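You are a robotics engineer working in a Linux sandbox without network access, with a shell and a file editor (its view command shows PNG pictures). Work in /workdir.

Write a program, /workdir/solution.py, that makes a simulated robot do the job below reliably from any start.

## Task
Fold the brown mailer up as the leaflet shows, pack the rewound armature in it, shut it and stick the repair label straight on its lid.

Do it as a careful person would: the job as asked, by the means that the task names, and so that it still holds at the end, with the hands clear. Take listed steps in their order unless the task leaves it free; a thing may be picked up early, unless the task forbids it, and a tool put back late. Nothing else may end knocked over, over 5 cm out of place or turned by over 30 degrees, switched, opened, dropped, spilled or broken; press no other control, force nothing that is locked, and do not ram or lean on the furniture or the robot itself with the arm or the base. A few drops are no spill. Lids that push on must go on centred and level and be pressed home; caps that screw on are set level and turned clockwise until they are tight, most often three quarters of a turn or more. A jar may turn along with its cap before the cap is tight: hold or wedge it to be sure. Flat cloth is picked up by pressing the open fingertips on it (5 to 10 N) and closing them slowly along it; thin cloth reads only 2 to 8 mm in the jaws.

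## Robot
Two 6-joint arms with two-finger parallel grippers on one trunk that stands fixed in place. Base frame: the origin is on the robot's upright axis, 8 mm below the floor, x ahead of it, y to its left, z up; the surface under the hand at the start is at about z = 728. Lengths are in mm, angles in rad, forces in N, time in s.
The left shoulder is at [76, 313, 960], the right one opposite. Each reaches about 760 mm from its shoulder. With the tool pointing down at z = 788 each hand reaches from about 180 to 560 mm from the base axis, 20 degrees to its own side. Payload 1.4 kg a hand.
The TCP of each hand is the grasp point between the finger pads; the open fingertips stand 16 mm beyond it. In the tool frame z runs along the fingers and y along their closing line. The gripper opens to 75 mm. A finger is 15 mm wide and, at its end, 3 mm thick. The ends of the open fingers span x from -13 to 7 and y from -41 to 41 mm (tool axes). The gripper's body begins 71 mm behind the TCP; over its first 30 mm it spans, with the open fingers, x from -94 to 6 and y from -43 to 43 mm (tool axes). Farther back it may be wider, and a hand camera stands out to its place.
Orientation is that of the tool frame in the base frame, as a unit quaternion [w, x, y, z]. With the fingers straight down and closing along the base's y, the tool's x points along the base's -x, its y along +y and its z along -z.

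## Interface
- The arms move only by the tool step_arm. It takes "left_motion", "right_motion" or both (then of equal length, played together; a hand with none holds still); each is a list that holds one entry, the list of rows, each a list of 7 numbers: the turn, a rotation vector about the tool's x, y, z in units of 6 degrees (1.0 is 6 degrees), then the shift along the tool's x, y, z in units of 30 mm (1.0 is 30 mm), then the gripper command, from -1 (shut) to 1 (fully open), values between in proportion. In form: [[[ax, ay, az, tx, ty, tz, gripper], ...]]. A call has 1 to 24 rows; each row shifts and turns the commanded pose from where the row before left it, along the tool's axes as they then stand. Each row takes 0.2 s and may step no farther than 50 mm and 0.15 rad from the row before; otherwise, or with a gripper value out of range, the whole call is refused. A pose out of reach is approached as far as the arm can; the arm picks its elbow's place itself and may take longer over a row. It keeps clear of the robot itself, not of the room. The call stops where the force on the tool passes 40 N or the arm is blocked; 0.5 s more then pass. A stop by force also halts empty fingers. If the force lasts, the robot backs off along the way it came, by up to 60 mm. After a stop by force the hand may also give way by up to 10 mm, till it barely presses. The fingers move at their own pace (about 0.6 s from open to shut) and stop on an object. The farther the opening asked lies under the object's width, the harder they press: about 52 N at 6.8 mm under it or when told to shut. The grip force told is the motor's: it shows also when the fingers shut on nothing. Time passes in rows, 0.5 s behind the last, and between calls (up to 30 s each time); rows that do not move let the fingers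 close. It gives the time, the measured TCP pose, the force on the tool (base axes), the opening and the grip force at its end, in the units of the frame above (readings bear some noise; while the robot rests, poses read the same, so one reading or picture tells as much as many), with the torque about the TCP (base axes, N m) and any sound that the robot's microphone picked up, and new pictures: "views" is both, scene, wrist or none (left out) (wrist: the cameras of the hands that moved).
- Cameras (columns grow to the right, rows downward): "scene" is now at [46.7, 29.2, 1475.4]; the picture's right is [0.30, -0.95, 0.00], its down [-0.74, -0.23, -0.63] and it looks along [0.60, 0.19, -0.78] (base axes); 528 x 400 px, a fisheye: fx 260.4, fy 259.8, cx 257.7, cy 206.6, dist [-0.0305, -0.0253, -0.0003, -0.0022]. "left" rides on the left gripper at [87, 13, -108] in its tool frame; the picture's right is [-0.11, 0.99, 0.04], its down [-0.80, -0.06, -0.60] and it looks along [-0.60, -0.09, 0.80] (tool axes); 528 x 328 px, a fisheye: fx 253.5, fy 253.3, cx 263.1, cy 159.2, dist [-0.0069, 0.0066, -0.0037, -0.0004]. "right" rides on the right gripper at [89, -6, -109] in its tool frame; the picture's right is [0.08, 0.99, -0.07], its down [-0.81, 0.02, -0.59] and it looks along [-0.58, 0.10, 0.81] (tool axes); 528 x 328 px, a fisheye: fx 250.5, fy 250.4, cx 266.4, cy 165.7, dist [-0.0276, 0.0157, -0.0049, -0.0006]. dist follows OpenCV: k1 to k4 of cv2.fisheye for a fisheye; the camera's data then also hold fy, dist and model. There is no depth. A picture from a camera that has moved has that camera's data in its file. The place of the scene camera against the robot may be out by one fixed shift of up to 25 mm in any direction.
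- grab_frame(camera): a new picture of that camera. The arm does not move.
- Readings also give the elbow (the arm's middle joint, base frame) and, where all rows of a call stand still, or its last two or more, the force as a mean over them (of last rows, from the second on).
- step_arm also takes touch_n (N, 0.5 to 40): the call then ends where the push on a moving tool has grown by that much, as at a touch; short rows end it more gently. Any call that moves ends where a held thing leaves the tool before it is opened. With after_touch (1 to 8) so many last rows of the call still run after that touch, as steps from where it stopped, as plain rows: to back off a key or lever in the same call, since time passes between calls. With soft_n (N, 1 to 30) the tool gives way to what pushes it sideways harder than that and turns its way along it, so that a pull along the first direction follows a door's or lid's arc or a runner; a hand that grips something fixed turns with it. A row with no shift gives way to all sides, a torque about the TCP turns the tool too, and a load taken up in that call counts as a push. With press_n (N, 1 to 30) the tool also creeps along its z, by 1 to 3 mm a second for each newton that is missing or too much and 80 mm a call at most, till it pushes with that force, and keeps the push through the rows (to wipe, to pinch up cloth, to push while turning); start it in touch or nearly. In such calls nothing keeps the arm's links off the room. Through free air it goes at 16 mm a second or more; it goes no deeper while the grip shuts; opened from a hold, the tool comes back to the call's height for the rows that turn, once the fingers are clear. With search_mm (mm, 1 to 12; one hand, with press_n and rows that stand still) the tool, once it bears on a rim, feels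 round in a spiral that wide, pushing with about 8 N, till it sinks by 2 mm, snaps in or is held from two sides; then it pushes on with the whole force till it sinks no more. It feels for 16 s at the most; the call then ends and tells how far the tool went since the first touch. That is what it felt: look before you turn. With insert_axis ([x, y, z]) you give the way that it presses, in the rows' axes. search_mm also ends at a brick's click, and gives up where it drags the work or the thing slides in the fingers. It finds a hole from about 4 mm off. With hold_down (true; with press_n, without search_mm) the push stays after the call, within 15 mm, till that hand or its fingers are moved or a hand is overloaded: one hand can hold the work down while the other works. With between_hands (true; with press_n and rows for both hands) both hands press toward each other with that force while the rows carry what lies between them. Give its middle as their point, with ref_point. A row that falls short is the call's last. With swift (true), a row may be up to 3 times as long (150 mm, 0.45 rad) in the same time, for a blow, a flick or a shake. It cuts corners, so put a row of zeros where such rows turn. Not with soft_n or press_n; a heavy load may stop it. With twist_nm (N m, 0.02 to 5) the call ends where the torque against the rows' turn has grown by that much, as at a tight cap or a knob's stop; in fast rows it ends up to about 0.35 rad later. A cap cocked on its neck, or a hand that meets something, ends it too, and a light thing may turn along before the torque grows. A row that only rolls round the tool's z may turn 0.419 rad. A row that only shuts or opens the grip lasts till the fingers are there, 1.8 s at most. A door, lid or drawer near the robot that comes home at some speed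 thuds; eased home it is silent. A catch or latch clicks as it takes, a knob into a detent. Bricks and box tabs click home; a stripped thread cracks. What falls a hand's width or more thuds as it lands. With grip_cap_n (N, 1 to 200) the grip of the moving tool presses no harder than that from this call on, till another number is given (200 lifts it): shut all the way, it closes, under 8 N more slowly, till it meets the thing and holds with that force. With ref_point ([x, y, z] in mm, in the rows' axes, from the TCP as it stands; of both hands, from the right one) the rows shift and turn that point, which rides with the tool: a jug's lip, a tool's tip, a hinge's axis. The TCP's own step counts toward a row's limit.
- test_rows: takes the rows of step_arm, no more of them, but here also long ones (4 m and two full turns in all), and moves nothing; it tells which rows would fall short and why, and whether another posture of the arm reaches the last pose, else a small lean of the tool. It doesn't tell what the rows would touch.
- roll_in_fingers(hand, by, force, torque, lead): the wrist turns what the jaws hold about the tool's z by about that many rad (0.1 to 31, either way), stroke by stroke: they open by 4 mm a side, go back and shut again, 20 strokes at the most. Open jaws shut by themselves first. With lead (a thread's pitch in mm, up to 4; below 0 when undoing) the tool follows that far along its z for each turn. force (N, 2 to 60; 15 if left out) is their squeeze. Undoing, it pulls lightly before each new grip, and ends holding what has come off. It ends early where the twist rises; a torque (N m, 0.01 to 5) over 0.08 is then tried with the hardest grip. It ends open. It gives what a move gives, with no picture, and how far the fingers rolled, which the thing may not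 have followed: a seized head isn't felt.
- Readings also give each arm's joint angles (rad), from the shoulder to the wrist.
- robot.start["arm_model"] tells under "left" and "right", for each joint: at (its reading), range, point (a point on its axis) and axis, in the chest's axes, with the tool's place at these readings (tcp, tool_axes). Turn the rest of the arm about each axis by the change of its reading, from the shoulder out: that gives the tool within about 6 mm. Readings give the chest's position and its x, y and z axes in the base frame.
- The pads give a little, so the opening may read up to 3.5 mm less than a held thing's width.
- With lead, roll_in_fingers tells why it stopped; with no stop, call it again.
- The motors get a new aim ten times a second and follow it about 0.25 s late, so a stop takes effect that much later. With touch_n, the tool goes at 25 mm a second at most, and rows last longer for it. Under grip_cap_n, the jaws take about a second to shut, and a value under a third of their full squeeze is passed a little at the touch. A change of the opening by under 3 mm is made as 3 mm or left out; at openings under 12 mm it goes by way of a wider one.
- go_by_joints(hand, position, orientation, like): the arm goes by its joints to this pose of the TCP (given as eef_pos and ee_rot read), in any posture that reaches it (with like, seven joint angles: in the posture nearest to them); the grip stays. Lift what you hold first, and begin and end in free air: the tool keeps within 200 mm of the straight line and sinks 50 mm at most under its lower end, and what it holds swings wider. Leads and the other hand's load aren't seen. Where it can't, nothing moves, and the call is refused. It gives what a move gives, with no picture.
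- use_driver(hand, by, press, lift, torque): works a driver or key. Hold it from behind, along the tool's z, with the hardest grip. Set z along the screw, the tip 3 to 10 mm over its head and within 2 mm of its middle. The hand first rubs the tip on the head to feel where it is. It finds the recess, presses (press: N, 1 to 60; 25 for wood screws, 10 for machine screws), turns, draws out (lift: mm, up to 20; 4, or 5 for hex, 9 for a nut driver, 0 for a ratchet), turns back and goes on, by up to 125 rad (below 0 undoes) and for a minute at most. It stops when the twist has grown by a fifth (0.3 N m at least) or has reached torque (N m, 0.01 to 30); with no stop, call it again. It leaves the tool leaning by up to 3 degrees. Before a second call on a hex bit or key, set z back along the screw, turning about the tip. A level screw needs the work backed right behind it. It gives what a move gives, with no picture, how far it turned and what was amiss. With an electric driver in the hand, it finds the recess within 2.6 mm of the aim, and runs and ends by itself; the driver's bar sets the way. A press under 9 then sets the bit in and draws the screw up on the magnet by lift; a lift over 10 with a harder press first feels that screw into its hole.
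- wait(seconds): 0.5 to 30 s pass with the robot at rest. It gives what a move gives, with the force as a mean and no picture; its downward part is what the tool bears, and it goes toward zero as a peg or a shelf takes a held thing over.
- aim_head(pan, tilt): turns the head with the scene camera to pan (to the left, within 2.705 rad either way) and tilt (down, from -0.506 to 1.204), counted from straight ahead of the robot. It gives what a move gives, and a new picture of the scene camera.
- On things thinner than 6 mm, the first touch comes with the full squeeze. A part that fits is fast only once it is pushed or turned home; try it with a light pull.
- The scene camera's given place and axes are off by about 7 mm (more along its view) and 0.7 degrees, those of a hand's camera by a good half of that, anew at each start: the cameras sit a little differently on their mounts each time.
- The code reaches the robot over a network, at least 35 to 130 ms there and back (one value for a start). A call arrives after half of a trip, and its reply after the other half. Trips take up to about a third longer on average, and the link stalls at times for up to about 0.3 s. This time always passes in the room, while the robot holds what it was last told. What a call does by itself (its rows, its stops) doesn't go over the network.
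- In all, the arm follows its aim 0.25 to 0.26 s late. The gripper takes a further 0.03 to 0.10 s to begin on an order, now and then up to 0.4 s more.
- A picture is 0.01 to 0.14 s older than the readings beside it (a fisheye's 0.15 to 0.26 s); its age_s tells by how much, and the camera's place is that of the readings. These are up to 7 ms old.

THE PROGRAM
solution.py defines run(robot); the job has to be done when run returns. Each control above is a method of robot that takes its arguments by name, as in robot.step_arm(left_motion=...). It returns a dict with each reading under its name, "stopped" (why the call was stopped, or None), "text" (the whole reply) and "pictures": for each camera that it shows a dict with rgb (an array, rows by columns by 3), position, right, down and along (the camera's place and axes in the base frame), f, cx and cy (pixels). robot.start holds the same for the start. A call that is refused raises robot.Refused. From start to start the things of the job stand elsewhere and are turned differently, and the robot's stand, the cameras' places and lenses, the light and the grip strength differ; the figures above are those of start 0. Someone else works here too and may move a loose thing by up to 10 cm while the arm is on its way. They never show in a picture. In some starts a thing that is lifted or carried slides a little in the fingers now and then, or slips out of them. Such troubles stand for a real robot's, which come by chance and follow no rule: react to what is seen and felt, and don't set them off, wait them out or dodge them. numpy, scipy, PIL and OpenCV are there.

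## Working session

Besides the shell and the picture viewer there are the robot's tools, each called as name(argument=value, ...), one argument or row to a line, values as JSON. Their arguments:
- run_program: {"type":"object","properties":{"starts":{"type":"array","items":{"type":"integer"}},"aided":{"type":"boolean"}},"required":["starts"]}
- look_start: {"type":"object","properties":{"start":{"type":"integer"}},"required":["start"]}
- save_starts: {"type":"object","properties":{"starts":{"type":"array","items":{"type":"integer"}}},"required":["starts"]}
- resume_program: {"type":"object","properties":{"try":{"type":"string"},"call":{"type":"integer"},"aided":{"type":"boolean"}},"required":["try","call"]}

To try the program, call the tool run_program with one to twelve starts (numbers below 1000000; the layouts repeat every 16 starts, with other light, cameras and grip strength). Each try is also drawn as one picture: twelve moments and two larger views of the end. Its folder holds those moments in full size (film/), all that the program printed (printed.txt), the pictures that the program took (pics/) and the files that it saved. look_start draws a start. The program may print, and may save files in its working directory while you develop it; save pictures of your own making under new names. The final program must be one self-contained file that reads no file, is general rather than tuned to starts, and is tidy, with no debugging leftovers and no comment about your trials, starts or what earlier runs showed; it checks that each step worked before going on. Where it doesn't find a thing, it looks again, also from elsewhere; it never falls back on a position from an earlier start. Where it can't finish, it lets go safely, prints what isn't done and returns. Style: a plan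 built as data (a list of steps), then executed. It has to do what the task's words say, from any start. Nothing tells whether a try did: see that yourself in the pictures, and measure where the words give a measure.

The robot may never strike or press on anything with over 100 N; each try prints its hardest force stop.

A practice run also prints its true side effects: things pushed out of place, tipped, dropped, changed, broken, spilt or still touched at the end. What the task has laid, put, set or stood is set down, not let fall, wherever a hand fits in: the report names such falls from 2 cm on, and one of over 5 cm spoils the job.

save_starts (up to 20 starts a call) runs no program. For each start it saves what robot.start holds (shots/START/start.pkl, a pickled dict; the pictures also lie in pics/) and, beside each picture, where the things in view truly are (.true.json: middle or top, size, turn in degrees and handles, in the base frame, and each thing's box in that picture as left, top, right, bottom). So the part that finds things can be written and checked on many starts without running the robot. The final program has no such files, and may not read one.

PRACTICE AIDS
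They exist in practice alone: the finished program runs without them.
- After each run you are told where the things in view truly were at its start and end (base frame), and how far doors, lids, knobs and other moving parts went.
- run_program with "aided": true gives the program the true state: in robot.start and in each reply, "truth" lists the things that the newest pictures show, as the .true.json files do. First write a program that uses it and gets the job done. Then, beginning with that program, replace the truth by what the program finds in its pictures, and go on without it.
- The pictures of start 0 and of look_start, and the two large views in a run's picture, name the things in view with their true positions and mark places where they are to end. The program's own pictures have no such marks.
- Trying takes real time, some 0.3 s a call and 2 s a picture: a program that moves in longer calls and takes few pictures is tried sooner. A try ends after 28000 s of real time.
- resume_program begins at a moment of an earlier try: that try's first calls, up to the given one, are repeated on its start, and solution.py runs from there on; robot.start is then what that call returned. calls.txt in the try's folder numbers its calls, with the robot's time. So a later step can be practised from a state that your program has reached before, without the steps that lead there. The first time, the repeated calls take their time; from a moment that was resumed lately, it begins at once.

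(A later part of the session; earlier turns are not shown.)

```bash
cd /workdir && for f in e2 e9 e11 e14 e15; do echo "### $f"; cat exp/$f.py; done
```

```text
### e2
def drag(rig,goal,c=(0,15),r=95,N=5):
    L,R=rig.arms; b0=rig.box; mid=b0.toward(goal,.5); d=mid.R.T@Y
    spots={a:vec(*c,4)+a.side*r*d for a in (L,R)}; Hs={L:hand(-15,0),R:hand(15,0)}
    for a in (L,R): rig.jump(a,Pose(b0(spots[a])+40*Z,Hs[a]))
    rig.move({a:[Aim(Pose(b0(spots[a])+20*Z,Hs[a]),ZERO,0),Aim(Pose(b0(spots[a]),Hs[a])),Aim(Pose(b0(spots[a]),Hs[a]),-N*Z)] for a in (L,R)},60)
    spots={a:b0.inverse()(a.pose.p) for a in (L,R)}
    P=lambda a,s:b0.toward(goal,s)(spots[a])
    rig.move({a:[Aim(Pose(P(a,s),Hs[a]),N*(-Z+.6*unit(P(a,s+.01)-P(a,s)))) for s in np.linspace(0,1,8)] for a in (L,R)},50); note(where(rig,L),where(rig,R))
    rig.move({a:Aim(Pose(a.pose.p,Hs[a]),-N*Z) for a in (L,R)})
    rig.move({a:[Aim(Pose(a.pose.p,Hs[a])),Aim(Pose(a.pose.p+40*Z,Hs[a]))] for a in (L,R)},60); upd(rig)

def pinch(rig,a,crease,d,length,top=42,cap=18,N=13):
    """crease: point on the crease (box), d: direction to the free edge (box)"""
    d=vec(*d); c=vec(*crease,0); axis=np.cross(d,Z); D=rig.box.R@d
    hd=bearing(D)-90*np.sign(D[1]); H0=rig.box.R.T@hand(hd); s=np.sign(H0[:,1]@d)
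    def A(p,r,F,gap,half,sh=1):
        H=turn(axis,r)@H0; aim=AT(rig,p+H@vec(0,s*half,0),H,F,gap)
        return aim._replace(torque=sh*np.cross(rig.box(p)-aim.pose.p,aim.force))
    def tips(): return f"A{rig.box.inverse()(a.pose((0,-s*a.gap/2,0)))} B{rig.box.inverse()(a.pose((0,s*a.gap/2,0)))} {a.gap}"
    p=c+d*(length+5-75)
    rig.move({a:[A(p+40*Z,-2,ZERO,75,37.5),A(p+10*Z,-2,ZERO,75,37.5)]}); rig.settle(a,within=1.2)
    rig.move({a:[A(p+3*Z,-2,ZERO,75,37.5),A(p+2.5*Z,-2,-N*Z,75,37.5,.6)]},60); note(tips())
    rig.move({a:a.aim._replace(gap=0)},400,grip_cap_n=cap); note(tips())
    p=rig.box.inverse()(a.pose((0,-s*a.gap/2,0))); h=a.gap/2
    rig.move({a:[A(p,r,-N*Z,0,h) for r in np.linspace(5,top,6)]},150); note(tips()); truth(rig,('right','left'))
    rig.move({a:[A(p,top,ZERO,0,h),A(p+3*Z,top,ZERO,75,h)]},400); 
    rig.move({a:A(p+40*Z+15*d,0,ZERO,75,h)},300,grip_cap_n=200); return upd(rig)
### e9
def lift(rig,a,c,d,length,f,t,top,holder,g=20,lean=10,hd=0,dbg=False):
    d=vec(*d); c=vec(*c,0); axis=np.cross(d,Z); H0=hand(hd); s=np.sign(H0[:,1]@d)
    def pad(p,F=ZERO,r=lean):
        H=turn(axis,-r)@H0; return AT(rig,p-H@vec(0,s*g/2,0),H,F,g)
    def pos(): return rig.box.inverse()(a.pose((0,s*g/2,0)))
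    e=c+length*d; hold=holder.aim
    rig.move({a:[pad(e+8*d+40*Z),pad(e+8*d+12*Z)]})
    rig.move({a:[pad(e+8*d),pad(e+8*d,-3*Z),pad(e,-3*Z-3*d)]},50)
    rig.move({a:pad(e-2*d,-3*Z-f*d),holder:hold._replace(force=hold.force+rig.box.R@d*f*.45)}); note(pos(),where(rig,a),where(rig,holder))
    r=(pos()-c)@d
    def edge(al):
        R=turn(axis,al); k=np.interp(al,(0,25,60),(1,1,.25))
        return pad(c+R@d*r-np.interp(al,(0,30,90),(0,0,10))*Z,R@(-k*f*d+t*Z),lean+max(0,al-30)/4),hold._replace(force=hold.force+rig.box.R@d*f*.45*k)
    A=[edge(al) for al in np.linspace(0,top,10)]
    if dbg:
        for u,v in A: rig.move({a:u,holder:v},80); note(pos(),where(rig,a)); upd(rig)
    else: rig.move({a:[u for u,v in A],holder:[v for u,v in A]},80); note(pos(),where(rig,a)); upd(rig)
    rig.move({a:[pad(c+turn(axis,al)@d*(r+k)) for al,k in ((top*.8,0),(top*.6,6),(top*.5,30))],holder:hold},100)
    return upd(rig,'free')
def stick(rig,c,d,al,r,H,t=0,off=4):
    R=turn(np.cross(d,Z),al); return AT(rig,vec(*c,1.5)+R@(r*vec(*d)-off*Z),H,R@Z*t,0)
def press(rig,a,p,H,N,gap):
    rig.move({a:[AT(rig,(*p,90),H,gap=gap),AT(rig,(*p,20),H)]}); rig.move({a:[AT(rig,(*p,4),H),AT(rig,(*p,4),H,(0,0,-N))]},60)
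def up(rig,a,z=100):
    p=a.pose.p; rig.move({a:[Aim(Pose(p,a.aim.pose.R)),Aim(Pose((p[0],p[1],max(p[2],rig.box.p[2]+z)),a.aim.pose.R))]})
### e11
x=25; H0=hand(0,0)
def floor(b): return hinge((0,BACK_Y,1.5),-X,b)
def held(rig,b,f,F=ZERO,T=0,box=None,gap=0):
    box=box or rig.box
    P=box*floor(b)*hinge((0,FRONT_Y,1.5),-X,f); tip=P*Pose((x,FRONT_Y-WALL+35,1.5),turn(X,90)@H0); F=box.R@vec(*F)
    return Aim(tip,F,gap,np.cross(P((x,FRONT_Y,1.5))-tip.p,F)-T*box.R@X)
def run(robot):
    rig=resume(robot,'side'); L,R=rig.arms
    rig.move({R:AT(rig,(0,-130,50),hand(0))})
    press(rig,L,(x,70),hand(0,0,-45),16,0)
    if lift(rig,R,(x,BACK_Y),-Y,151.2,11,2,30,L).get('B',9)<2: return
    mark(rig,'x1')
    def scoop(b,depth,gap,F=ZERO,z=0):
        H=turn(X,55)@H0
        return AT(rig,floor(b)((x,FRONT_Y-WALL+depth,z))+H@vec(0,gap/2,0),H,floor(b).R@vec(*F),gap)
    rig.move({R:[scoop(0,-25,50,z=40),scoop(0,-15,50,z=10)]})
    rig.move({R:[scoop(0,-12,50,(0,0,-1.5),2.5),scoop(0,8,50,(0,1.5,-1.5),2.5)]},60); note(where(rig,R)); upd(rig)
    rig.move({R:[scoop(8,15,45,(0,2,1.5)),scoop(20,25,30,(0,1.5,2)),scoop(35,35,14,(0,.5,1))]},60); note(where(rig,R)); truth(rig,('right','left'))
    rig.move({R:held(rig,35,0)},grip_cap_n=25,pause=1); note(where(rig,R),R.gap); truth(rig,('right','left'))
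    rig.move({R:[held(rig,b,0,floor(b).R@Z*t) for b,t in ((50,1),(65,1.4),(50,.5),(40,0))]},100)
    rig.move({L:[AT(rig,(x,70,4),hand(0,0,-45)),AT(rig,(x,90,130),hand(0,0,-45)),AT(rig,(x,270,150),hand(0,0,-45))]})
    rig.move({R:[held(rig,40-f,f,(0,0,-V),T) for f,V,T in ((10,3,200),(20,5,300),(30,5,200),(40,5,100))]},80); note(where(rig,R)); upd(rig)
    rig.move({R:[held(rig,0,f,(0,0,-7),2*f) for f in (60,75,90,100)]},100); note(where(rig,R)); upd(rig)
    mark(rig,'x2')
### e14
def run(robot):
    rig=resume(robot,'x2'); L,R=rig.arms
    HL=hand(0,0,-35)
    rig.move({R:[held(rig,0,f,(0,0,-4),4*max(0,f-49)) for f in (80,60,48)]},100)
    rig.move({L:AT(rig,(x,120,160),HL)}); press(rig,L,(x,25),HL,15,0)
    rig.move({R:held(rig,0,48,gap=25)},100,grip_cap_n=200); rig.move({R:Aim(R.aim.pose*Pose((0,0,-50)))}); upd(rig)
    def S(al,M,r=48): return stick(rig,(x,FRONT_Y),-Y,al,r,hand(0,0,58),M/r)
    hold=L.aim
    def go(P,v=80):
        A=[S(*p) for p in P]; rig.move({R:A,L:[hold._replace(force=hold.force-.4*a.force*(1,1,0)) for a in A]},v); note(where(rig,L),where(rig,R)); upd(rig)
    rig.move({R:[AT(rig,(x,-115,45),hand(0,0,58),gap=0),AT(rig,(x,-110,25),hand(0,0,58))]})
    go([(35,0),(50,0),(70,80),(90,170),(105,210),(120,240,45),(135,270,42)])
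    go([(143,350,40),(148,420,38)])
    rig.move({R:R.aim._replace(force=rig.box.R@vec(0,3.5,-11))})
    H=hand(0,0,-50)
    rig.move({L:[AT(rig,(x,25,4),HL),AT(rig,(x,70,90),HL),AT(rig,(x,265,140),H),AT(rig,(x,265,30),H),AT(rig,(x,215,30),H)]}); note(where(rig,R)); upd(rig)
    hold=R.aim
    def go(P,v=100):
        A=[stick(rig,(x,BACK_Y),Y,al,r,H,M/r) for al,r,M in P]; rig.move({L:A,R:[hold._replace(force=hold.force-.6*a.force*(1,1,0)) for a in A]},v); note(where(rig,L),where(rig,R)); return upd(rig)
    go([(22,180,0),(40,175,80),(55,150,110),(65,90,130),(75,50,150),(90,50,180),(105,50,210),(120,50,240)])
    go([(130,48,250),(137,46,270)])
    def down(al,V,k): return stick(rig,(x,BACK_Y),Y,al,44,H)._replace(force=rig.box.R@vec(0,-k*V,-V))
    rig.move({L:down(136,6,.42)})
    rig.move({R:[S(*p) for p in ((135,150,38),(110,50,30),(90,0,25),(40,0,25),(15,0,90))]},80); note(where(rig,L)); upd(rig)
    for p in ((142,9,.33),(147,12,.28),(150,14,.25)):
        rig.move({L:down(*p)},60); note(where(rig,L)); upd(rig)
    rig.robot.wait(seconds=10); upd(rig)
    rig.move({L:[stick(rig,(x,BACK_Y),Y,al,r,H,M/r) for al,r,M in ((135,44,150),(110,48,50),(90,50,0),(55,60,0))]},80); upd(rig)
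    mark(rig,'x3'); turn_box(rig)
### e15
def side_hand(s,heading,pitch,roll):
    """box-frame orientation for work on side s; heading 0 = toward the lid, 90 = toward the middle"""
    return hand(90+s*heading,pitch,s*roll)
def hold_floor(rig,a,s,N=16):
    """a comes from side s"""
    H=side_hand(s,90,35,-10)
    rig.move({a:[AT(rig,(s*190,-40,130),side_hand(s,60,25,0),gap=0),AT(rig,(s*100,-15,100),H)]}); press(rig,a,(s*15,0),H,N,0)
def leave_floor(rig,a,s):
    H=side_hand(s,90,35,-10)
    rig.move({a:[AT(rig,(s*15,0,4),H),AT(rig,(s*20,-8,95),H),AT(rig,(s*190,-40,130),side_hand(s,60,25,0))]})
def ear(rig,a,s,e,wall,top=150,hold=5):
    """e=+1 back, -1 front"""
    H=side_hand(s,0,25,48) if e>0 else side_hand(s,0,15,48); z=14
    c=vec(s*EAR_X,e*(BACK_Y+z*cos(wall)),z); axis=-s*e*Z
    def S(al,M=0,r=31,dz=0):
        R=turn(axis,al); n=R@Y*e; return AT(rig,c+R@X*s*r+7*n+dz*Z,H,-n*M/r,0)
    if e>0: rig.move({a:[AT(rig,(s*175,0,70),H,gap=0),AT(rig,(s*170,68,25),H),AT(rig,(s*127,68,z),H)]})
    else: rig.move({a:[AT(rig,(s*165,-50,80),H,gap=0),AT(rig,(s*165,-68,22),H),AT(rig,(s*127,-66,z),H)]})
    rig.move({a:[S(al,M) for al,M in ((-5,0),(10,50),(25,60),(45,30),(70,40),(95,55),(120,68),(135,75),(top,85))]},70); note(where(rig,a)); upd(rig)
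    rig.robot.wait(seconds=hold)
    rig.move({a:[S(al,M) for al,M in ((130,40),(110,20),(90,0),(70,0))]+[AT(rig,(s*135,0,25),H),AT(rig,(s*160,-10,90),H)]},100); return upd(rig)
def turn_box(rig):
    global x
    L,R=rig.arms; x=75
    rig.move({L:[AT(rig,(25,150,60),hand(0,0,-50)),Aim(Pose((330,300,900),hand(-20,0,-20)))]})
    a=held(rig,0,85,gap=30); top=a._replace(pose=a.pose*Pose((0,0,-55)))
    rig.move({R:[AT(rig,(x,-90,80),hand(0,0,30)),top]}); rig.settle(R); rig.move({R:a},80); upd(rig)
    rig.move({R:held(rig,0,85)},grip_cap_n=25); upd(rig)
    b0=rig.box; goal=flat_pose(395,10,b0.p[2],-82)
    rig.move({R:[held(rig,0,85,(0,0,-1),0,b0.toward(goal,s)) for s in np.linspace(0,1,6)]},100); rig.box=goal; upd(rig)
    rig.move({R:R.aim._replace(gap=30,force=ZERO)},100,grip_cap_n=200)
    rig.move({R:[Aim(R.aim.pose*Pose((0,0,-60))),AT(rig,(150,-60,130),hand(70)),AT(rig,(190,-40,130),side_hand(1,60,25,0))]}); A=upd(rig)
    mark(rig,'x4')
    for s,a,h in ((-1,L,R),(1,R,L)):
        hold_floor(rig,h,-s)
        ear(rig,a,s,-1,A.get('F',85)); ear(rig,a,s,1,A.get('B',80))
        if s<0: leave_floor(rig,h,-s)
    mark(rig,'x5')
```

```bash
cd /workdir && for f in e16 e19 e23 e26 e27 e28; do echo "### $f"; cat exp/$f.py; done
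```

```text
### e16
def on_inner(s,o,phi,r,y,off):
    P=panel_poses({('outer',s):o,('top',s):phi/2,('inner',s):phi/2})['inner',s]
    return P((s*(INNER_X+r),y,-off)),P.R
def side_lift(rig,a,s,f=5.5):
    H=side_hand(s,0,0,10); y=-5; g=24; out=H[:,1]*np.sign(H[0,1]*s)
    def tip(p,F=ZERO): return AT(rig,vec(*p)-out*g/2,H,F,g)
    e=vec(s*END_X,y,0); d=s*X
    rig.move({a:[tip(e+12*d+90*Z),tip(e+12*d+12*Z)]})
    rig.move({a:[tip(e+12*d),tip(e+12*d,-3*Z),tip(e,-3*Z-3*d),tip(e-2*d,-3*Z-f*d)]},50); note(where(rig,a))
    def edge(al,f,t,k=0):
        p,R=on_inner(s,al,0,55.5+k,y,0); return tip(p,R@(-f*d+t*Z))
    rig.move({a:[edge(al,f,t) for al,f,t in ((0,f,0),(5,f,.6),(10,f,1),(15,f,1.3),(20,f-.5,1.4),(25,f-1,1.4))]},60); note(where(rig,a)); upd(rig)
    rig.move({a:[edge(25,0,0,4),edge(23,0,0,25)]},100); return upd(rig)
def roll_aim(rig,s,o,phi,r,roll,gap,F):
    p,R=on_inner(s,o,phi,r,-5,np.interp(phi,(0,90),(3,0))); H=side_hand(s,0,np.interp(o,(30,80),(5,25)),roll)
    if gap is None: gap=(100.5-s*p[0])/cos(roll)
    out=H[:,1]*np.sign(H[0,1]*s); F=R@Z*F
    if phi>100: F=F*(0,0,1)
    return AT(rig,p+out*gap/2,H,F,gap)
def side_roll(rig,a,s):
    for P in ([(35,18,47,33,0,.5),(50,18,47,35,0,.6),(65,18,45,38,20,.7),(78,18,43,41,50,.8),(90,20,42,41,60,1.5),(90,40,42,41,60,2.5),(90,60,43,41,None,1.5)],[(90,90,43,30,None,1.5)],[(90,112,42,22,None,2),(90,135,42,15,None,2)],[(90,155,42,8,None,2)],[(90,180,42,0,None,0)]):
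        rig.move({a:[roll_aim(rig,s,*p) for p in P]},70); note(where(rig,a),a.gap); upd(rig)
    rig.move({a:a.aim._replace(gap=0)},grip_cap_n=15); note(where(rig,a),a.gap); upd(rig)
def side_scoop(rig,a,s):
    H=side_hand(s,0,5,33)
    rig.move({a:[AT(rig,(s*240,-5,20),H,gap=0),AT(rig,(s*238,-5,2),H,(0,0,-1)),AT(rig,(s*212,-5,2),H,(-s*1.5,0,-1))]},60); note(where(rig,a))
    def S(o,phi,r):
        aim=roll_aim(rig,s,o,phi,r,33,0,1); return aim._replace(force=aim.force-rig.box.R@X*s*1.5)
    rig.move({a:[S(3,18,50),S(14,20,50),S(25,20,50)]},70); note(where(rig,a)); upd(rig)
def run(robot):
    rig=resume(robot,'x5'); L,R=rig.arms
    side_lift(rig,R,1); side_scoop(rig,R,1)
    if _ALL.get('Ro',20)<10: return
    mark(rig,'x6')
    side_roll(rig,R,1)
    rig.move({R:R.aim._replace(gap=30)},grip_cap_n=200); upd(rig); mark(rig,'x7')
### e19
def off_side(rig,a,s):
    rig.move({a:[Aim(a.aim.pose*Pose((0,0,-40))),AT(rig,(s*170,-30,130),side_hand(s,40,20,0))]}); upd(rig,'off')
def side(rig,a,h,s):
    tilted=rig.box*Pose(5*Z)*hinge((-s*OUTER_X,0,0),-s*Y,3)*hinge((0,BACK_Y,0),-X,4)
    H=side_hand(s,0,5,30)
    rig.move({h:wall_aim(rig,-s,box=tilted),a:[AT(rig,(s*240,-5,90),H,gap=0)]})
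    rig.move({a:[AT(rig,(s*240,-5,20),H),AT(rig,(s*238,-5,3),H),AT(rig,(s*215,-5,3),H)]},80)
    def S(o,phi,r):
        aim=roll_aim(rig,s,o,phi,r,33,0,1); return aim._replace(force=aim.force-rig.box.R@X*s*1.5)
    rig.move({a:[S(8,8,50),S(15,14,50),S(25,16,50)],h:[wall_aim(rig,-s,90,(0,0,-6)),wall_aim(rig,-s,90,(0,0,-14))]},70); upd(rig)
    P=[(35,10,47,33,0,.5),(50,8,45,35,0,.6),(65,8,42,38,20,.7),(78,8,36,41,50,.8),(90,10,30,41,60,1.5),(90,30,30,41,60,4),(90,50,33,41,None,2.5),(90,65,38,41,None,1.5),(90,90,40,30,None,1.5),(90,112,42,22,None,2),(90,135,45,15,None,2),(90,158,50,4,None,2)]
    rig.move({a:[roll_aim(rig,s,*p) for p in P]},70); note(where(rig,a),a.gap); upd(rig); mark(rig,'x8b')
    rig.move({a:roll_aim(rig,s,90,180,43,-2,10,0)._replace(gap=5)},60,grip_cap_n=25); note(where(rig,a),a.gap); upd(rig)
    a.aim=a.aim._replace(gap=0)
    rig.move({a:roll_aim(rig,s,90,180,49,-2,10,0)._replace(gap=0,force=-8*Z)},40,grip_cap_n=6); note(where(rig,a),a.gap); upd(rig)
    rig.move({a:a.aim._replace(force=ZERO)})
    rig.move({a:a.aim._replace(gap=30)},grip_cap_n=200); upd(rig)
    H=side_hand(s,0,25,0)
    rig.move({a:[AT(rig,(s*95,-5,75),H),AT(rig,(s*92,-5,72),H,gap=0)]}); rig.settle(a)
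    rig.move({a:[AT(rig,(s*92,-5,63),H),AT(rig,(s*92,-5,62),H,(0,0,-12))]},50); note(where(rig,a),a.gap); upd(rig)
def run(robot):
    rig=resume(robot,'x8'); L,R=rig.arms
    side(rig,L,R,-1)
    off_side(rig,L,-1); drop_wall(rig,R,1); upd(rig,'free'); mark(rig,'x9')
### e23
def pack(rig,c,yaw,lean):
    L=rig.left; H=turn(Y,lean)@hand(yaw); G=Pose(c+H@vec(0,0,9),H)
    rig.move({L:[Aim(G*Pose((0,0,-70)),gap=62),Aim(G*Pose((0,0,-35)))]}); rig.settle(L,within=1.5); rig.move({L:Aim(G)},80)
    rig.move({L:Aim(G,gap=0)},400,grip_cap_n=200); note(L.gap)
    rig.move({L:[Aim(Pose(G.p+vec(10,0,40),H),4*Z),Aim(Pose(G.p+vec(60,0,110),H),4*Z)]},100); note(where(rig,L),L.gap)
    pitch=math.degrees(math.asin(H[:,2]@vec(cos(yaw),sin(yaw),0))); K=hand(0,pitch); P=lambda z,w=4,gap=None:AT(rig,vec(0,4,z)+K@vec(0,0,9),K,(0,0,w),gap)
    rig.move({L:[P(130),P(90)]}); rig.settle(L,within=1.2); note(where(rig,L),L.gap,truth(rig,('left',))[2].get('rewound armature'))
    rig.move({L:[P(24),P(20,0)]},60); note(where(rig,L)); rig.move({L:P(21,0,48)},60); rig.move({L:[P(90,0),P(130,0),AT(rig,(-190,0,170),hand(30))]})
    note(truth(rig,('left','scene'))[2].get('rewound armature')); return upd(rig)
def UP(rig,B): return rig.box*hinge((0,BACK_Y,1.5),X,B-90)
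def tuck_aim(rig,s,B,t=0,gap=0,back=0,F=ZERO,T=ZERO):
    P=UP(rig,B)*hinge((0,BACK_Y,150.3),X,t)*Pose((s*20,BACK_Y,165),side_hand(s,90,48,0))*Pose((0,0,-back))
    return Aim(P,F,gap,T)
def grip_tuck(rig,a,s,B):
    rig.move({a:[tuck_aim(rig,s,B,0,50,120),tuck_aim(rig,s,B,0,50,70)]}); rig.settle(a,within=1.5)
    rig.move({a:tuck_aim(rig,s,B,0,50)},100); rig.move({a:tuck_aim(rig,s,B)},400,grip_cap_n=30)
    rig.move({a:tuck_aim(rig,s,88)}); note(where(rig,a),a.gap); upd(rig)
def drop_tuck(rig,a,s,B,t=0):
    rig.move({a:tuck_aim(rig,s,B,t,40)},grip_cap_n=200); rig.move({a:tuck_aim(rig,s,B,t,40,120)})
def wing(rig,a,h,s,B=84,hold=2):
    U=UP(rig,B); H=side_hand(s,90,48,0); held=h.aim
    def W(w,M=0,r=36,off=2,dz=0,gap=None):
        n=vec(s*sin(w),cos(w),0); p=vec(s*WING_X,BACK_Y,108+dz)+r*vec(s*cos(w),-sin(w),0)+off*n
        if gap is None: gap=max(0,BACK_Y+3-p[1])
        return Aim(U*Pose(p+Y*gap/2+s*X*5,H),U.R@(-n*M/r),gap)
    def go(P,v=80):
        A=[W(*p) for p in P]
        rig.move({a:A,h:[held._replace(force=-.7*u.force,torque=-.7*np.cross(u.pose.p-held.pose.p,u.force)*Z) for u in A]},v); note(where(rig,a),a.gap); return upd(rig)
    rig.move({a:[W(-10,0,120,2,50),W(-15,0,60),W(-15,0,36)]})
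    go([(0,0,36,5),(15,120,36,5),(30,80,36,4),(60,80)]); go([(90,100),(120,120)]); go([(150,140)])
    rig.move({a:W(175,0,34,gap=6)._replace(gap=0),h:held},grip_cap_n=15); note(a.gap); upd(rig)
    rig.robot.wait(seconds=hold)
    rig.move({a:[W(150),W(120),W(90),W(70),W(40,0,90,2,40)]},grip_cap_n=200); return upd(rig,'free')
def run(robot):
    rig=resume(robot,'x10'); L,R=rig.arms
    A=pack(rig,vec(213,337,741),52,15); mark(rig,'x11')
    grip_tuck(rig,L,-1,A['B']); wing(rig,R,L,1); drop_tuck(rig,L,-1,84); A=upd(rig)
    grip_tuck(rig,R,1,A['B']); wing(rig,L,R,-1,hold=6); mark(rig,'x12')
    for P in ([(80,0,0),(78,15,250),(76,30,200),(74,60,170)],[(70,90,200),(63,115,240)]):
        rig.move({R:[tuck_aim(rig,1,B,t,F=UP(rig,B).R@Y*M/150,T=rig.box.R@X*M) for B,t,M in P]},120); note(where(rig,R)); upd(rig)
    rig.robot.wait(seconds=6)
    rig.move({R:[tuck_aim(rig,1,78,90),tuck_aim(rig,1,84,65)]}); drop_tuck(rig,R,1,84,65); upd(rig,'free'); mark(rig,'x13')
### e26
def nudge_front(rig,a,s):
    H=side_hand(s,90,40,0)
    N=lambda f,F=0,dz=0,x=65:Aim(rig.box*hinge((0,FRONT_Y,1.5),-X,f-90)*Pose((s*x,FRONT_Y-6,42+dz),H),rig.box.R@vec(0,F,0),0)
    rig.move({a:[N(80,0,50,120),N(58,0,25),N(58)]}); rig.move({a:N(95,2.5)},80); upd(rig,'nudge')
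    rig.move({a:[N(75),N(80,0,50,120),AT(rig,(s*200,-40,130),side_hand(s,40,20,0))]}); upd(rig,'free')
def lid_aim(rig,s,B=90,F=ZERO,gap=0,box=None,back=0):
    box=box or rig.box
    tip=box*hinge((0,BACK_Y,1.5),X,B-90)*Pose((s*68,BACK_Y,80),side_hand(s,90,52,0))*Pose((0,0,-back))
    return Aim(tip,box.R@vec(*F),gap)
def grip_lid(rig,a,s,B):
    rig.move({a:[lid_aim(rig,s,B,gap=55,back=125),lid_aim(rig,s,B,gap=55,back=100)]}); rig.settle(a,within=1.5)
    rig.move({a:lid_aim(rig,s,B,gap=55)},100); rig.move({a:lid_aim(rig,s,B)},400,grip_cap_n=40); note(where(rig,a),a.gap); upd(rig)
    rig.move({a:[lid_aim(rig,s,80,(0,0,-3)),lid_aim(rig,s,91,(0,-1,-10))]},80); note(where(rig,a),a.gap); upd(rig)
def drop_lid(rig,a,s):
    rig.move({a:lid_aim(rig,s,88)}); rig.move({a:lid_aim(rig,s,86,gap=45)},grip_cap_n=200)
    rig.move({a:[lid_aim(rig,s,86,gap=45,back=115),AT(rig,(s*210,-40,140),side_hand(s,40,20,0))]})
def roll_aim(rig,s,o,phi,r,roll,gap,F):
    k=np.interp(phi,(60,150),(0,1))
    p,R=on_inner(s,o,phi,r,-5+28*k,np.interp(phi,(0,90),(3,0))); H=side_hand(s,0,np.interp(o,(30,80),(5,30))+14*k,roll)
    if gap is None: gap=(100.5-s*p[0])/cos(roll)
    out=H[:,1]*np.sign(H[0,1]*s); F=R@Z*F
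    if phi>100: F=F*(0,0,1)
    return AT(rig,p+out*gap/2,H,F,gap)
def palm(rig,a,s):
    H=side_hand(s,0,44,0)
    W=lambda z,gap,N=0:AT(rig,(s*95,23,z),H,(0,0,-N),gap)._replace(torque=rig.box.R@vec(N*58,0,0))
    rig.move({a:W(24,12)},80,pause=1); note(where(rig,a),a.gap); upd(rig)
    for z,N in ((18,0),(14,0),(11,2),(10,8),(9,14)):
        rig.move({a:W(z,12,N)},40); note(where(rig,a),a.gap); upd(rig)
    rig.move({a:[W(14,12),W(16,28),W(50,30)]},100); upd(rig)
def side(rig,a,h,s,hold):
    tilted=rig.box*Pose(5*Z)*hinge((-s*OUTER_X,0,0),-s*Y,3)*hinge((0,BACK_Y,0),-X,8)
    H=side_hand(s,0,5,30)
    rig.move({h:hold(ZERO,tilted),a:[AT(rig,(s*240,-5,90),H,gap=0)]}); upd(rig,'tilt')
    rig.move({a:[AT(rig,(s*240,-5,20),H),AT(rig,(s*238,-5,3),H),AT(rig,(s*215,-5,3),H)]},80)
    def S(o,phi,r):
        aim=roll_aim(rig,s,o,phi,r,33,0,1); return aim._replace(force=aim.force-rig.box.R@X*s*1.5)
    rig.move({a:[S(8,8,50),S(15,14,50),S(25,16,50)],h:[hold((0,0,-6)),hold((s,-1,-12))]},70); upd(rig)
    P=[(35,10,47,33,0,.5),(50,8,45,35,0,.6),(65,8,42,38,20,.7),(78,8,36,41,50,.8),(90,10,30,41,60,1.5),(90,30,30,41,60,4),(90,50,33,41,None,2.5),(90,65,38,41,None,1.5),(90,90,40,30,None,1.5),(90,112,42,22,None,2),(90,135,42,15,None,2),(90,158,42,4,None,2)]
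    for Q in (P[:8],P[8:11],P[11:]):
        A=[roll_aim(rig,s,*p) for p in Q]
        rig.move({a:A,h:[hold(vec(0,-1,-12)-.7*(rig.box.R.T@u.force)*X) for u in A]},70); note(where(rig,a)); upd(rig)
    mark(rig,'low%d'%s); palm(rig,a,s)
def run(robot):
    rig=resume(robot,'x5'); L,R=rig.arms
    nudge_front(rig,R,1); leave_floor(rig,L,-1); A=upd(rig); grip_lid(rig,L,-1,72 if DRY else A['B']); mark(rig,'y1')
    side(rig,R,L,1,lambda F,box=None:lid_aim(rig,-1,91,F,box=box)); mark(rig,'y2')
### e27
def roll_aim(rig,s,o,phi,r,roll,gap,F):
    p,R=on_inner(s,o,phi,r,0,np.interp(phi,(0,90),(3,0))); H=side_hand(s,0,np.interp(o,(30,80),(5,32)),roll)
    if gap is None: gap=(100.5-s*p[0])/cos(roll)
    out=H[:,1]*np.sign(H[0,1]*s); F=R@Z*F
    if phi>100: F=F*(0,0,1)
    return AT(rig,p+out*gap/2,H,F,gap)
def latch(rig,a,h,s,hold):
    H=side_hand(s,0,32,-2)
    W=lambda z,gap,x=95,F=ZERO:AT(rig,(s*x,0,z),H,F,gap)
    rig.move({a:W(22,0)},100,grip_cap_n=20,pause=2); note(where(rig,a),a.gap)
    rig.move({a:[W(20,0,96,(s*5,0,0)),W(20,16,98,(s*5,0,0))],h:hold((-4*s,-1,-12))},100,grip_cap_n=200); note(where(rig,a),a.gap); upd(rig)
    rig.move({a:W(10,16,98,(s*5,0,-6))},30); note(where(rig,a),a.gap); upd(rig)
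    rig.move({a:[W(12,16,96),W(14,26),W(75,30)],h:hold((0,-1,-8))},100); upd(rig)
    H=side_hand(s,0,25,0)
    rig.move({a:[AT(rig,(s*92,-8,78),H,gap=30),AT(rig,(s*92,-8,75),H,gap=0)]}); rig.settle(a,within=1.5)
    rig.move({a:[AT(rig,(s*92,-8,63),H,(0,0,-14)),AT(rig,(s*92,-8,66),H)]},50); off_side(rig,a,s)
def side(rig,a,h,s,hold):
    tilted=rig.box*Pose(5*Z)*hinge((-s*OUTER_X,0,0),-s*Y,3)*hinge((0,BACK_Y,0),-X,8)
    H=side_hand(s,0,5,30)
    rig.move({h:hold(ZERO,tilted),a:[AT(rig,(s*240,-5,90),H,gap=0)]}); upd(rig,'tilt')
    rig.move({a:[AT(rig,(s*240,-5,20),H),AT(rig,(s*238,-5,3),H),AT(rig,(s*215,-5,3),H)]},80)
    def S(o,phi,r):
        aim=roll_aim(rig,s,o,phi,r,33,0,1); return aim._replace(force=aim.force-rig.box.R@X*s*1.5)
    rig.move({a:[S(8,8,50),S(15,14,50),S(25,16,50)],h:[hold((0,0,-6)),hold((s,-1,-12))]},70); upd(rig)
    P=[(35,10,47,33,0,.5),(50,8,45,35,0,.6),(65,8,42,38,20,.7),(78,8,36,41,50,.8),(90,10,30,41,60,1.5),(90,30,30,41,60,4),(90,50,33,41,None,2.5),(90,65,38,41,None,1.5),(90,90,40,30,None,1.5),(90,112,42,22,None,2),(90,135,45,15,None,2),(90,158,48,4,None,2)]
    A=[roll_aim(rig,s,*p) for p in P]
    rig.move({a:A,h:[hold(vec(0,-1,-12)-.7*(rig.box.R.T@u.force)*X) for u in A]},70); note(where(rig,a)); upd(rig)
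    rig.robot.wait(seconds=6)
    mark(rig,'low%d'%s); latch(rig,a,h,s,hold)
    if _ALL.get('Ro' if s>0 else 'Lo',90)<85: raise Trouble('open')
def run(robot):
    rig=resume(robot,'y1'); L,R=rig.arms
    side(rig,R,L,1,lambda F,box=None:lid_aim(rig,-1,91,F,box=box))
    drop_lid(rig,L,-1); A=upd(rig,'free'); grip_lid(rig,R,1,A['B'])
    side(rig,L,R,-1,lambda F,box=None:lid_aim(rig,1,91,F,box=box)); mark(rig,'y2')
    wing(rig,L,R,-1,90)
### e28
def park(rig,*arms): rig.move({a:Aim(Pose((330,a.side*310,890),hand(-a.side*10)),gap=60) for a in arms})
def pack(rig,c,yaw,lean):
    L=rig.left; H=turn(Y,lean)@hand(yaw); G=Pose(c+H@vec(0,0,9),H)
    rig.move({L:[Aim(G*Pose((0,0,-70)),gap=62),Aim(G*Pose((0,0,-35)))]}); rig.settle(L,within=1.5); rig.move({L:Aim(G)},80)
    rig.move({L:Aim(G,gap=0)},400,grip_cap_n=200); note(L.gap); g=L.gap+8
    rig.move({L:[Aim(Pose(G.p+vec(10,0,40),H),4*Z),Aim(Pose(G.p+vec(60,0,110),H),4*Z)]},100); note(where(rig,L),L.gap)
    pitch=math.degrees(math.asin(H[:,2]@vec(cos(yaw),sin(yaw),0)))
    def P(z,y=0,roll=10,w=4,gap=None,x=0):
        K=hand(0,pitch,roll); return AT(rig,vec(x,y,z)+K@vec(0,0,9),K,(0,0,w),gap)
    rig.move({L:[P(130,-40,x=-150),P(120,-25),P(90,-5)]}); rig.settle(L,within=1.2); note(where(rig,L),L.gap); upd(rig)
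    rig.move({L:[P(24),P(20,w=0)]},60); note(where(rig,L)); upd(rig); rig.move({L:P(21,w=0,gap=g)},60); rig.move({L:[P(60,-5,w=0),P(110,-25,w=0),AT(rig,(-190,-40,150),hand(30))]})
    t=truth(rig,('left','scene'))[2].get('rewound armature'); A=upd(rig)
    if t: note(rig.box.inverse()(t['centre']),t['yaw']-rig.box.yaw)
    return A
def tuck_aim(rig,s,B,t=0,gap=0,back=0,F=ZERO,T=ZERO):
    P=UP(rig,B)*hinge((0,BACK_Y,150.3),X,t)*Pose((s*25,BACK_Y,166),side_hand(s,90,60,0))*Pose((0,0,-back))
    return Aim(P,F,gap,T)
def grip_tuck(rig,a,s,B=90):
    rig.move({a:[tuck_aim(rig,s,B,0,40,120),tuck_aim(rig,s,B,0,40,70)]}); rig.settle(a,within=1.5)
    rig.move({a:tuck_aim(rig,s,B,0,40)},100); rig.move({a:tuck_aim(rig,s,B)},400,grip_cap_n=30); note(where(rig,a),a.gap); upd(rig)
def wing(rig,a,h,s,B=90,hold=3):
    U=UP(rig,B); H=side_hand(s,90,48,0); held=h.aim
    def W(w,M=0,r=36,off=2,dz=0,gap=None):
        n=vec(s*sin(w),cos(w),0); p=vec(s*WING_X,BACK_Y,108+dz)+r*vec(s*cos(w),-sin(w),0)+off*n
        if gap is None: gap=max(0,BACK_Y+3-p[1])
        return Aim(U*Pose(p+Y*gap/2+s*X*5,H),U.R@(-n*M/r),gap)
    def go(P,v=80):
        A=[W(*p) for p in P]
        rig.move({a:A,h:[held._replace(force=-.7*u.force-4*Z,torque=-.7*np.cross(u.pose.p-held.pose.p,u.force)*Z) for u in A]},v); note(where(rig,a),a.gap); return upd(rig)
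    rig.move({a:[W(-10,0,120,2,50),W(-15,0,60),W(-15,0,36)]})
    go([(0,0,36,5),(15,120,36,5),(30,80,36,4),(60,70),(90,80),(120,100),(150,140)])
    rig.move({a:[W(120),W(90),W(70),W(40,0,90,2,40)],h:held}); return upd(rig,'free')
def front_aim(rig,s,F=ZERO,gap=0,back=0):
    return Aim(rig.box*Pose((s*55,FRONT_Y,32),side_hand(s,90,35,0))*Pose((0,0,-back)),rig.box.R@vec(*F),gap)
def LID(lam,t=None):
    P=hinge((0,BACK_Y,60.5),X,lam)
    return P if t is None else P*hinge((0,BACK_Y,150.3),X,t)
def fold_tuck(rig,a,h,s):
    park(rig,h)
    def T(lam,t,M=0,N=0,Ml=0,gap=0,back=0):
        P=rig.box*LID(lam,t)*Pose((s*25,BACK_Y,166),side_hand(s,90,60,0))*Pose((0,0,-back)); F=rig.box.R@LID(lam).R@vec(0,(M-Ml)/90,-N)
        return Aim(P,F,gap,rig.box.R@X*M+np.cross((rig.box*LID(lam))((s*20,BACK_Y,150.3))-P.p,F))
    for P in ([(0,0,0,4),(0,15,280,4),(0,30,230,4),(-3,60,200,4)],[(-8,88,230,4,-60)]):
        rig.move({a:[T(*p) for p in P]},120); note(where(rig,a)); upd(rig)
    rig.robot.wait(seconds=5)
    rig.move({a:[T(0,65,80,7),T(20,52,0,8,300),T(38,42,0,6,200)]},100); note(where(rig,a)); upd(rig); rig.robot.wait(seconds=3)
    rig.move({a:[T(18,48,0,2),T(16,48,gap=30)]},grip_cap_n=200); rig.move({a:T(16,48,gap=30,back=90)}); upd(rig,'free')
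    rig.move({a:AT(rig,(s*130,-20,215),side_hand(s,90,30,0))}); return upd(rig)
def wedge(rig,s,lam,t,r2,lean,off=1.5,Mt=0,Ml=0):
    p2=LID(lam,t)((0,BACK_Y+off,150.3+r2)); c=vec(0,cos(lean),sin(lean)); n=LID(lam).R@Y
    gap=(LID(lam)((0,BACK_Y+off,100))-p2)@n/(c@n); gap=float(np.clip(gap,30,70)) if lam+t>90+lean else 60.
    H=turn(X,lean)@side_hand(s,90,25,0); m=LID(lam,t).R@Y; d=LID(lam,t).R@Z
    F=-m*Mt/r2+d*(Ml-Mt/r2*(r2+89.8*cos(t)))/(89.8*sin(t))
    if lam>25: F=F*(0,0,1)
    return AT(rig,p2+c*gap/2-2*H[:,2],H,F,gap)
def shut(rig,a,s,A):
    l0,t0=(14,50) if DRY else (A['lid'],A['tuck'])
    rig.move({a:[AT(rig,(s*60,0,210),side_hand(s,90,25,0),gap=60),wedge(rig,s,l0,t0,34,-10,15)]}); rig.settle(a,within=1.5)
    for P in ([(l0,t0,34,-12),(18,65,34,-12,1.5,90,60),(18,85,34,-12,1.5,180,40)],[(16,105,34,-14,1.5,230,20),(15,122,34,-14,1.5,260,0)],[(35,120,34,6,1.5,200,130),(50,118,34,20,1.5,170,200)],[(62,117,34,28,1.5,170,250),(72,117,34,33,1.5,170,300)]):
        rig.move({a:[wedge(rig,s,*p) for p in P]},60); note(where(rig,a),a.gap); upd(rig)
    mark(rig,'y5')
    if _ALL.get('tuck',110)<100: return
    H=side_hand(s,90,25,0)
    D=lambda lam,N,r=32,off=4:AT(rig,LID(lam)((0,BACK_Y+off,150.3-r))-Y*28,H,(0,0,-N),56)
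    rig.move({a:[D(74,4),D(80,5)]},60); note(where(rig,a)); upd(rig)
    rig.move({a:[D(90,8)]},60); note(where(rig,a)); upd(rig)
    rig.robot.wait(seconds=8)
    E=lambda z,N,gap=0:AT(rig,(s*5,-35,z),H,(0,0,-N),gap)
    rig.move({a:[E(100,0,56),E(100,0)]},60); upd(rig,'free')
    rig.move({a:[E(70,0),E(63,10)]},60); note(where(rig,a)); upd(rig)
    rig.move({a:[E(66,0),E(130,0)]},60); upd(rig,'free'); rig.robot.wait(seconds=10); upd(rig)
def run(robot):
    rig=resume(robot,'y4'); L,R=rig.arms
    A=upd(rig)
    shut(rig,L,-1,A); mark(rig,'y6')
```

```bash
cd /workdir && for f in e31 e32; do echo "### $f"; cat exp/$f.py; done; cat dev/cal7.py dev/labreach.py; cat exp/e1.py | head -60
```

```text
### e31
def lab(rig,tag='',cams=('scene',)):
    T=truth(rig,cams,tag,True)[2]; t=T.get('repair label')
    if t: note(' label',rig.box.inverse()(t['centre']),t['yaw']-rig.box.yaw,t['tilt'],np.array(t['foot_top_z'])-rig.box.p[2],rig.right.push(),rig.right.gap)
    return t
def run(robot):
    rig=resume(robot,'y6'); L,R=rig.arms
    rig.robot.aim_head(pan=-0.2,tilt=1.1); upd(rig,'',('scene',))
    rig.move({L:Aim(Pose((330,310,890),hand(-10)),gap=0),R:[AT(rig,(70,-65,110),hand(110),gap=0),AT(rig,(70,-65,20),hand(110))]})
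    rig.move({R:[AT(rig,(70,-50,20),hand(110)),AT(rig,(85,3,20),hand(110)),AT(rig,(90,-10,20),hand(110)),AT(rig,(90,-10,130),hand(110))]},70); upd(rig,'turned',('scene',))
    F=flat_pose(413,-435,798.3,36); y=-24; inc=50
    def G(F,inc,up=0,gap=0,r=8,dz=0,dx=0,spin=0):
        d=vec(-cos(inc),0,sin(inc)); return Aim(F*Pose(vec(-11+dx,y,dz)+r*d,hand(-90,0,90-inc)@turn(Z,spin)),F.R@(up*Z),gap)
    def A(th,gap,off=0,dz=0):
        d=vec(-cos(inc),0,sin(inc)); n=vec(sin(inc),0,cos(inc))
        return Aim(F*Pose(vec(-11-22*cos(th),y,22*sin(th)+dz)-14*d+(gap/2-off)*n,hand(-90,0,90-inc)),ZERO,gap)
    at=lambda:(F.inverse()*R.pose).p
    rig.move({R:[A(0,60,5,70),A(0,60,5,35)]}); rig.settle(R); rig.move({R:A(0,60,5)},60); rig.settle(R)
    rig.move({R:[A(0,55),A(15,42),A(30,28),A(50,0)]},40,grip_cap_n=200,pause=2); z0=at()[2]
    rig.move({R:[G(F,inc,5),G(F,inc,5,spin=-8,dz=3)]},30); note(at())
    rig.move({R:G(F,inc,dz=90)},70); lab(rig,'up'); mark(rig,'w3')
    if DRY: rig.box=flat_pose(415,15,722.6,-68)
    T=rig.box*flat_pose(20,1.5,61,90); inc=35
    lay=lambda b,dz=0,**k:G(T,inc,dx=44-44*cos(b),dz=44*sin(b)+dz,**k)
    rig.move({R:[lay(40,70),lay(40,15)]}); rig.settle(R); lab(rig,'above')
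    P=lambda x,y,z=0,f=0:Aim(T*Pose((x,y,z),hand(-60,15)),vec(0,0,-f),0)
    rig.move({L:P(30,60,70)}); lab(rig,'look',('left',))
    rig.move({R:[lay(b) for b in (40,30,20,10,2)]},40); lab(rig,'laid',('left','scene'))
    rig.move({L:[P(8,0,20)]}); rig.move({L:[P(8,0),P(8,0,0,6)]},40,pause=2); note(where(rig,L)); lab(rig,'tack',('left','scene')); mark(rig,'w4')
    rig.move({R:[lay(2,gap=12),lay(2,gap=12,r=40)]},40); lab(rig,'out',('left','scene'))
    rig.move({R:[lay(2,60,gap=12,r=60),Aim(Pose((330,-310,890),hand(10)),gap=60)]})
    rig.move({L:P(8,0,12)})
    for x,y_ in ((0,-23),(-22,-23),(-22,0),(-22,23),(0,23),(22,23),(22,0),(22,-23)):
        rig.move({L:[P(x,y_,12),P(x,y_),P(x,y_,0,6),P(x,y_,0,6),P(x,y_,0,6),P(x,y_,12)]},70)
    rig.move({L:P(30,60,70)}); lab(rig,'done',('left','scene'))
### e32
def lab(rig,tag='',cams=('scene',)):
    T=truth(rig,cams,tag,True)[2]; t=T.get('repair label')
    if t: note(' label',rig.box.inverse()(t['centre']),t['yaw']-rig.box.yaw,t['tilt'],np.array(t['foot_top_z'])-rig.box.p[2],rig.right.push(),rig.right.gap)
    return t
def run(robot):
    rig=resume(robot,'w3'); L,R=rig.arms
    F=flat_pose(413,-435,798.3,36); y=-24; inc=50
    def G(F,inc,up=0,gap=0,r=8,dz=0,dx=0,spin=0):
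        d=vec(-cos(inc),0,sin(inc)); return Aim(F*Pose(vec(-11+dx,y,dz)+r*d,hand(-90,0,90-inc)@turn(Z,spin)),F.R@(up*Z),gap)
    def A(th,gap,off=0,dz=0):
        d=vec(-cos(inc),0,sin(inc)); n=vec(sin(inc),0,cos(inc))
        return Aim(F*Pose(vec(-11-22*cos(th),y,22*sin(th)+dz)-14*d+(gap/2-off)*n,hand(-90,0,90-inc)),ZERO,gap)
    at=lambda:(F.inverse()*R.pose).p
    upd(rig)
    if DRY: rig.box=flat_pose(438,15,722.6,-81)
    H=hand(40,15)
    rig.move({L:[AT(rig,(-75,65,110),H,gap=0),AT(rig,(-75,65,20),H)]})
    rig.move({L:[AT(rig,(-75,50,20),H),AT(rig,(-85,-5,20),H),AT(rig,(-88,8,20),H),AT(rig,(-88,8,130),H)]},70); upd(rig,'turned')
    if DRY: rig.box=flat_pose(415,15,722.6,-68)
    T=rig.box*flat_pose(20,1.5,61,90); inc=35
    lay=lambda b,dz=0,**k:G(T,inc,dx=44-44*cos(b),dz=44*sin(b)+dz,**k)
    rig.move({R:[lay(40,70),lay(40,15)]}); rig.settle(R); lab(rig,'above')
    P=lambda x,y,z=0,f=0:Aim(T*Pose((x,y,z),hand(-60,15)),vec(0,0,-f),0)
    rig.move({L:P(30,60,70)}); lab(rig,'look',('left',))
    rig.move({R:[lay(b) for b in (40,30,20,10,2)]},40); lab(rig,'laid',('left','scene'))
    rig.move({L:[P(8,0,20)]}); rig.move({L:[P(8,0),P(8,0,0,6)]},40,pause=2); note(where(rig,L)); lab(rig,'tack',('left','scene')); mark(rig,'w4')
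    rig.move({R:[lay(2,gap=12),lay(2,gap=12,r=40)]},40); lab(rig,'out',('left','scene'))
    rig.move({R:[lay(2,60,gap=12,r=60),Aim(Pose((330,-310,890),hand(10)),gap=60)]})
    rig.move({L:P(8,0,12)})
    for x,y_ in ((0,-23),(-22,-23),(-22,0),(-22,23),(0,23),(22,23),(22,0),(22,-23)):
        rig.move({L:[P(x,y_,12),P(x,y_),P(x,y_,0,6),P(x,y_,0,6),P(x,y_,0,6),P(x,y_,12)]},70)
    rig.move({L:P(30,60,70)}); lab(rig,'done',('left','scene'))
import sys; sys.path.insert(0,'dev')
from core import *
import geo,time
L=geo.log('003'); arms=[Arm(h,L[0][2]) for h in('left','right')]; box=flat_pose(335,4,723,-75); shots=[]
for i,(n,k,o,t) in enumerate(L):
    if n=='grab_frame':
        a=arms[k['camera']=='right']; a.read(L[i-1][2]); v=View(o['pictures'][a.name])
        shots.append(Shot(a,a.q,a.reading.inverse()*v.told,sight_blank(v,box)))
t=time.time(); b,r=calibrate(arms,shots,[],box,(.3,.3,.3,.2)); print(time.time()-t,b.p,b.yaw,r)
np.set_printoptions(precision=3)
for a in arms: print(a.errors)
for a in arms:
    E=[]
    for s in shots:
        if s.arm is a: E.append(a.true_pose(s.q).twist_to(b*s.sighting.pose*s.mount.nudged(a.errors['camera']).inverse()))
    print(np.std(E,0)*[57,57,57,1,1,1])
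pickle.dump(([a.errors for a in arms],b.p,b.yaw),open('cal/7.pkl','wb'))
import sys; sys.path.insert(0,'/workdir/dev')
from core import *
import geo
HAND=np.array([(x,y,z) for x,ys,z in ((6,43,-87),(-94,43,-87),(6,43,-117),(-94,43,-117),(105,25,-110),(105,25,-145),(60,25,-145)) for y in(-ys,ys)],float)
def grip(s,inc,psi,c,r=8,dz=0):
    tile=hinge((-11,0,0),Y,inc)
    return Pose((0,0,dz))*tile*Pose((-11-r,s*24,0),turn(Z,-psi)@hand(-90,0,90)@turn(Z,0 if c>0 else 180))
def margin(a,pose,F,table,half):
    best=None
    for q6 in (-1.5,1.5):
        q,ok=a.solve(pose,vec(0,.5,1.5,1,1.57,q6))
        if ok: break
    if not ok: return -99
    P=pose(HAND); pts=a.chain(q)[0]
    d=lambda p:np.hypot(np.maximum(p[:,0]-160,0),np.maximum(p[:,2]-893,0)).min()
    base=np.hypot(P[:,0]-60,P[:,1]+300).min()-60
    Q=F.inverse()(P); over=np.maximum.reduce([Q[:,2],half[0]-Q[:,0],Q[:,0]-half[1],abs(Q[:,1])-half[2]]).min()
    return min(d(P)-10,d(pts[3:])-45,base,over-8,P[:,2].min()-table-10,2*np.degrees(np.minimum(q-a.low,a.high-q)).min())
for k in range(16):
    d,T=geo.load(k); a=Arm('right',d); 
    x,y,h=[(393,-305,17),(325,-393,-12),(546,-177,4),(336,-315,-4),(428,-301,-19),(468,-492,34),(635,-89,-18),(413,-435,36),(262,-366,-16),(492,-316,28),(414,-255,-32),(581,-209,37),(509,-291,-17),(467,-336,15),(488,-410,-8),(502,-206,26)][k]
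    F=flat_pose(x,y,797,h); out=[]
    for c in (1,-1):
        for psi in (-25,0,25,45):
            ok=[f"{inc}" for inc in (35,50,60,70,80) if min(margin(a,F*grip(1 if psi>=0 else -1,inc,psi,c,r,dz),F,722,(-9,112,62)) for r,dz in((8,0),(8,70)))>8]
            out.append(f"{c:+d}/{psi}:"+(ok[0]+'-'+ok[-1] if ok else '--'))
    print(k,' '.join(out))
for h in (-8,0,8):
    F=flat_pose(390,-10,784,h); out=[]
    for c in (1,-1):
        for psi in (-25,0,25,45):
            ok=[f"{inc}" for inc in (25,35,50,60,70,80) if min(margin(a,F*grip(1 if psi>=0 else -1,inc,psi,c,r,dz),F,722,(-50,50,120)) for r,dz in((8,0),(8,70)))>8]
            out.append(f"{c:+d}/{psi}:"+(ok[0]+'-'+ok[-1] if ok else '--'))
    print('box',h,' '.join(out))
def run(robot):
    robot=dev_start(robot); rig=Rig(robot); rng=np.random.default_rng(1); D=[]
    for a in rig.arms: rig.jump(a,Pose((330,a.side*250,880),hand(-a.side*30,15)))
    for i in range(60):
        sp=[150,60][i%2]; prev={a:a.aim_q.copy() for a in rig.arms}
        aims={a:Aim(Pose(vec(350,a.side*170,830)+rng.uniform(-30,30,3),hand(-a.side*40+rng.uniform(-10,10),15+rng.uniform(-10,10),rng.uniform(-10,10))),ZERO,0) for a in rig.arms}
        rig.move(aims,sp)
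        for a in rig.arms: D.append((a.name,sp,a.aim_q-prev[a],a.q-a.aim_q,a.lead.copy(),a.pose.p-a.aim.pose.p))
        if i>=50:
            E=[]
            for k in range(5):
                E.append([norm(a.pose.p-a.aim.pose.p) for a in rig.arms]); rig.settle(*rig.arms,tries=1,within=.3)
            note(np.array(E).T.ravel())
    pickle.dump(D,open('D.pkl','wb'))
```

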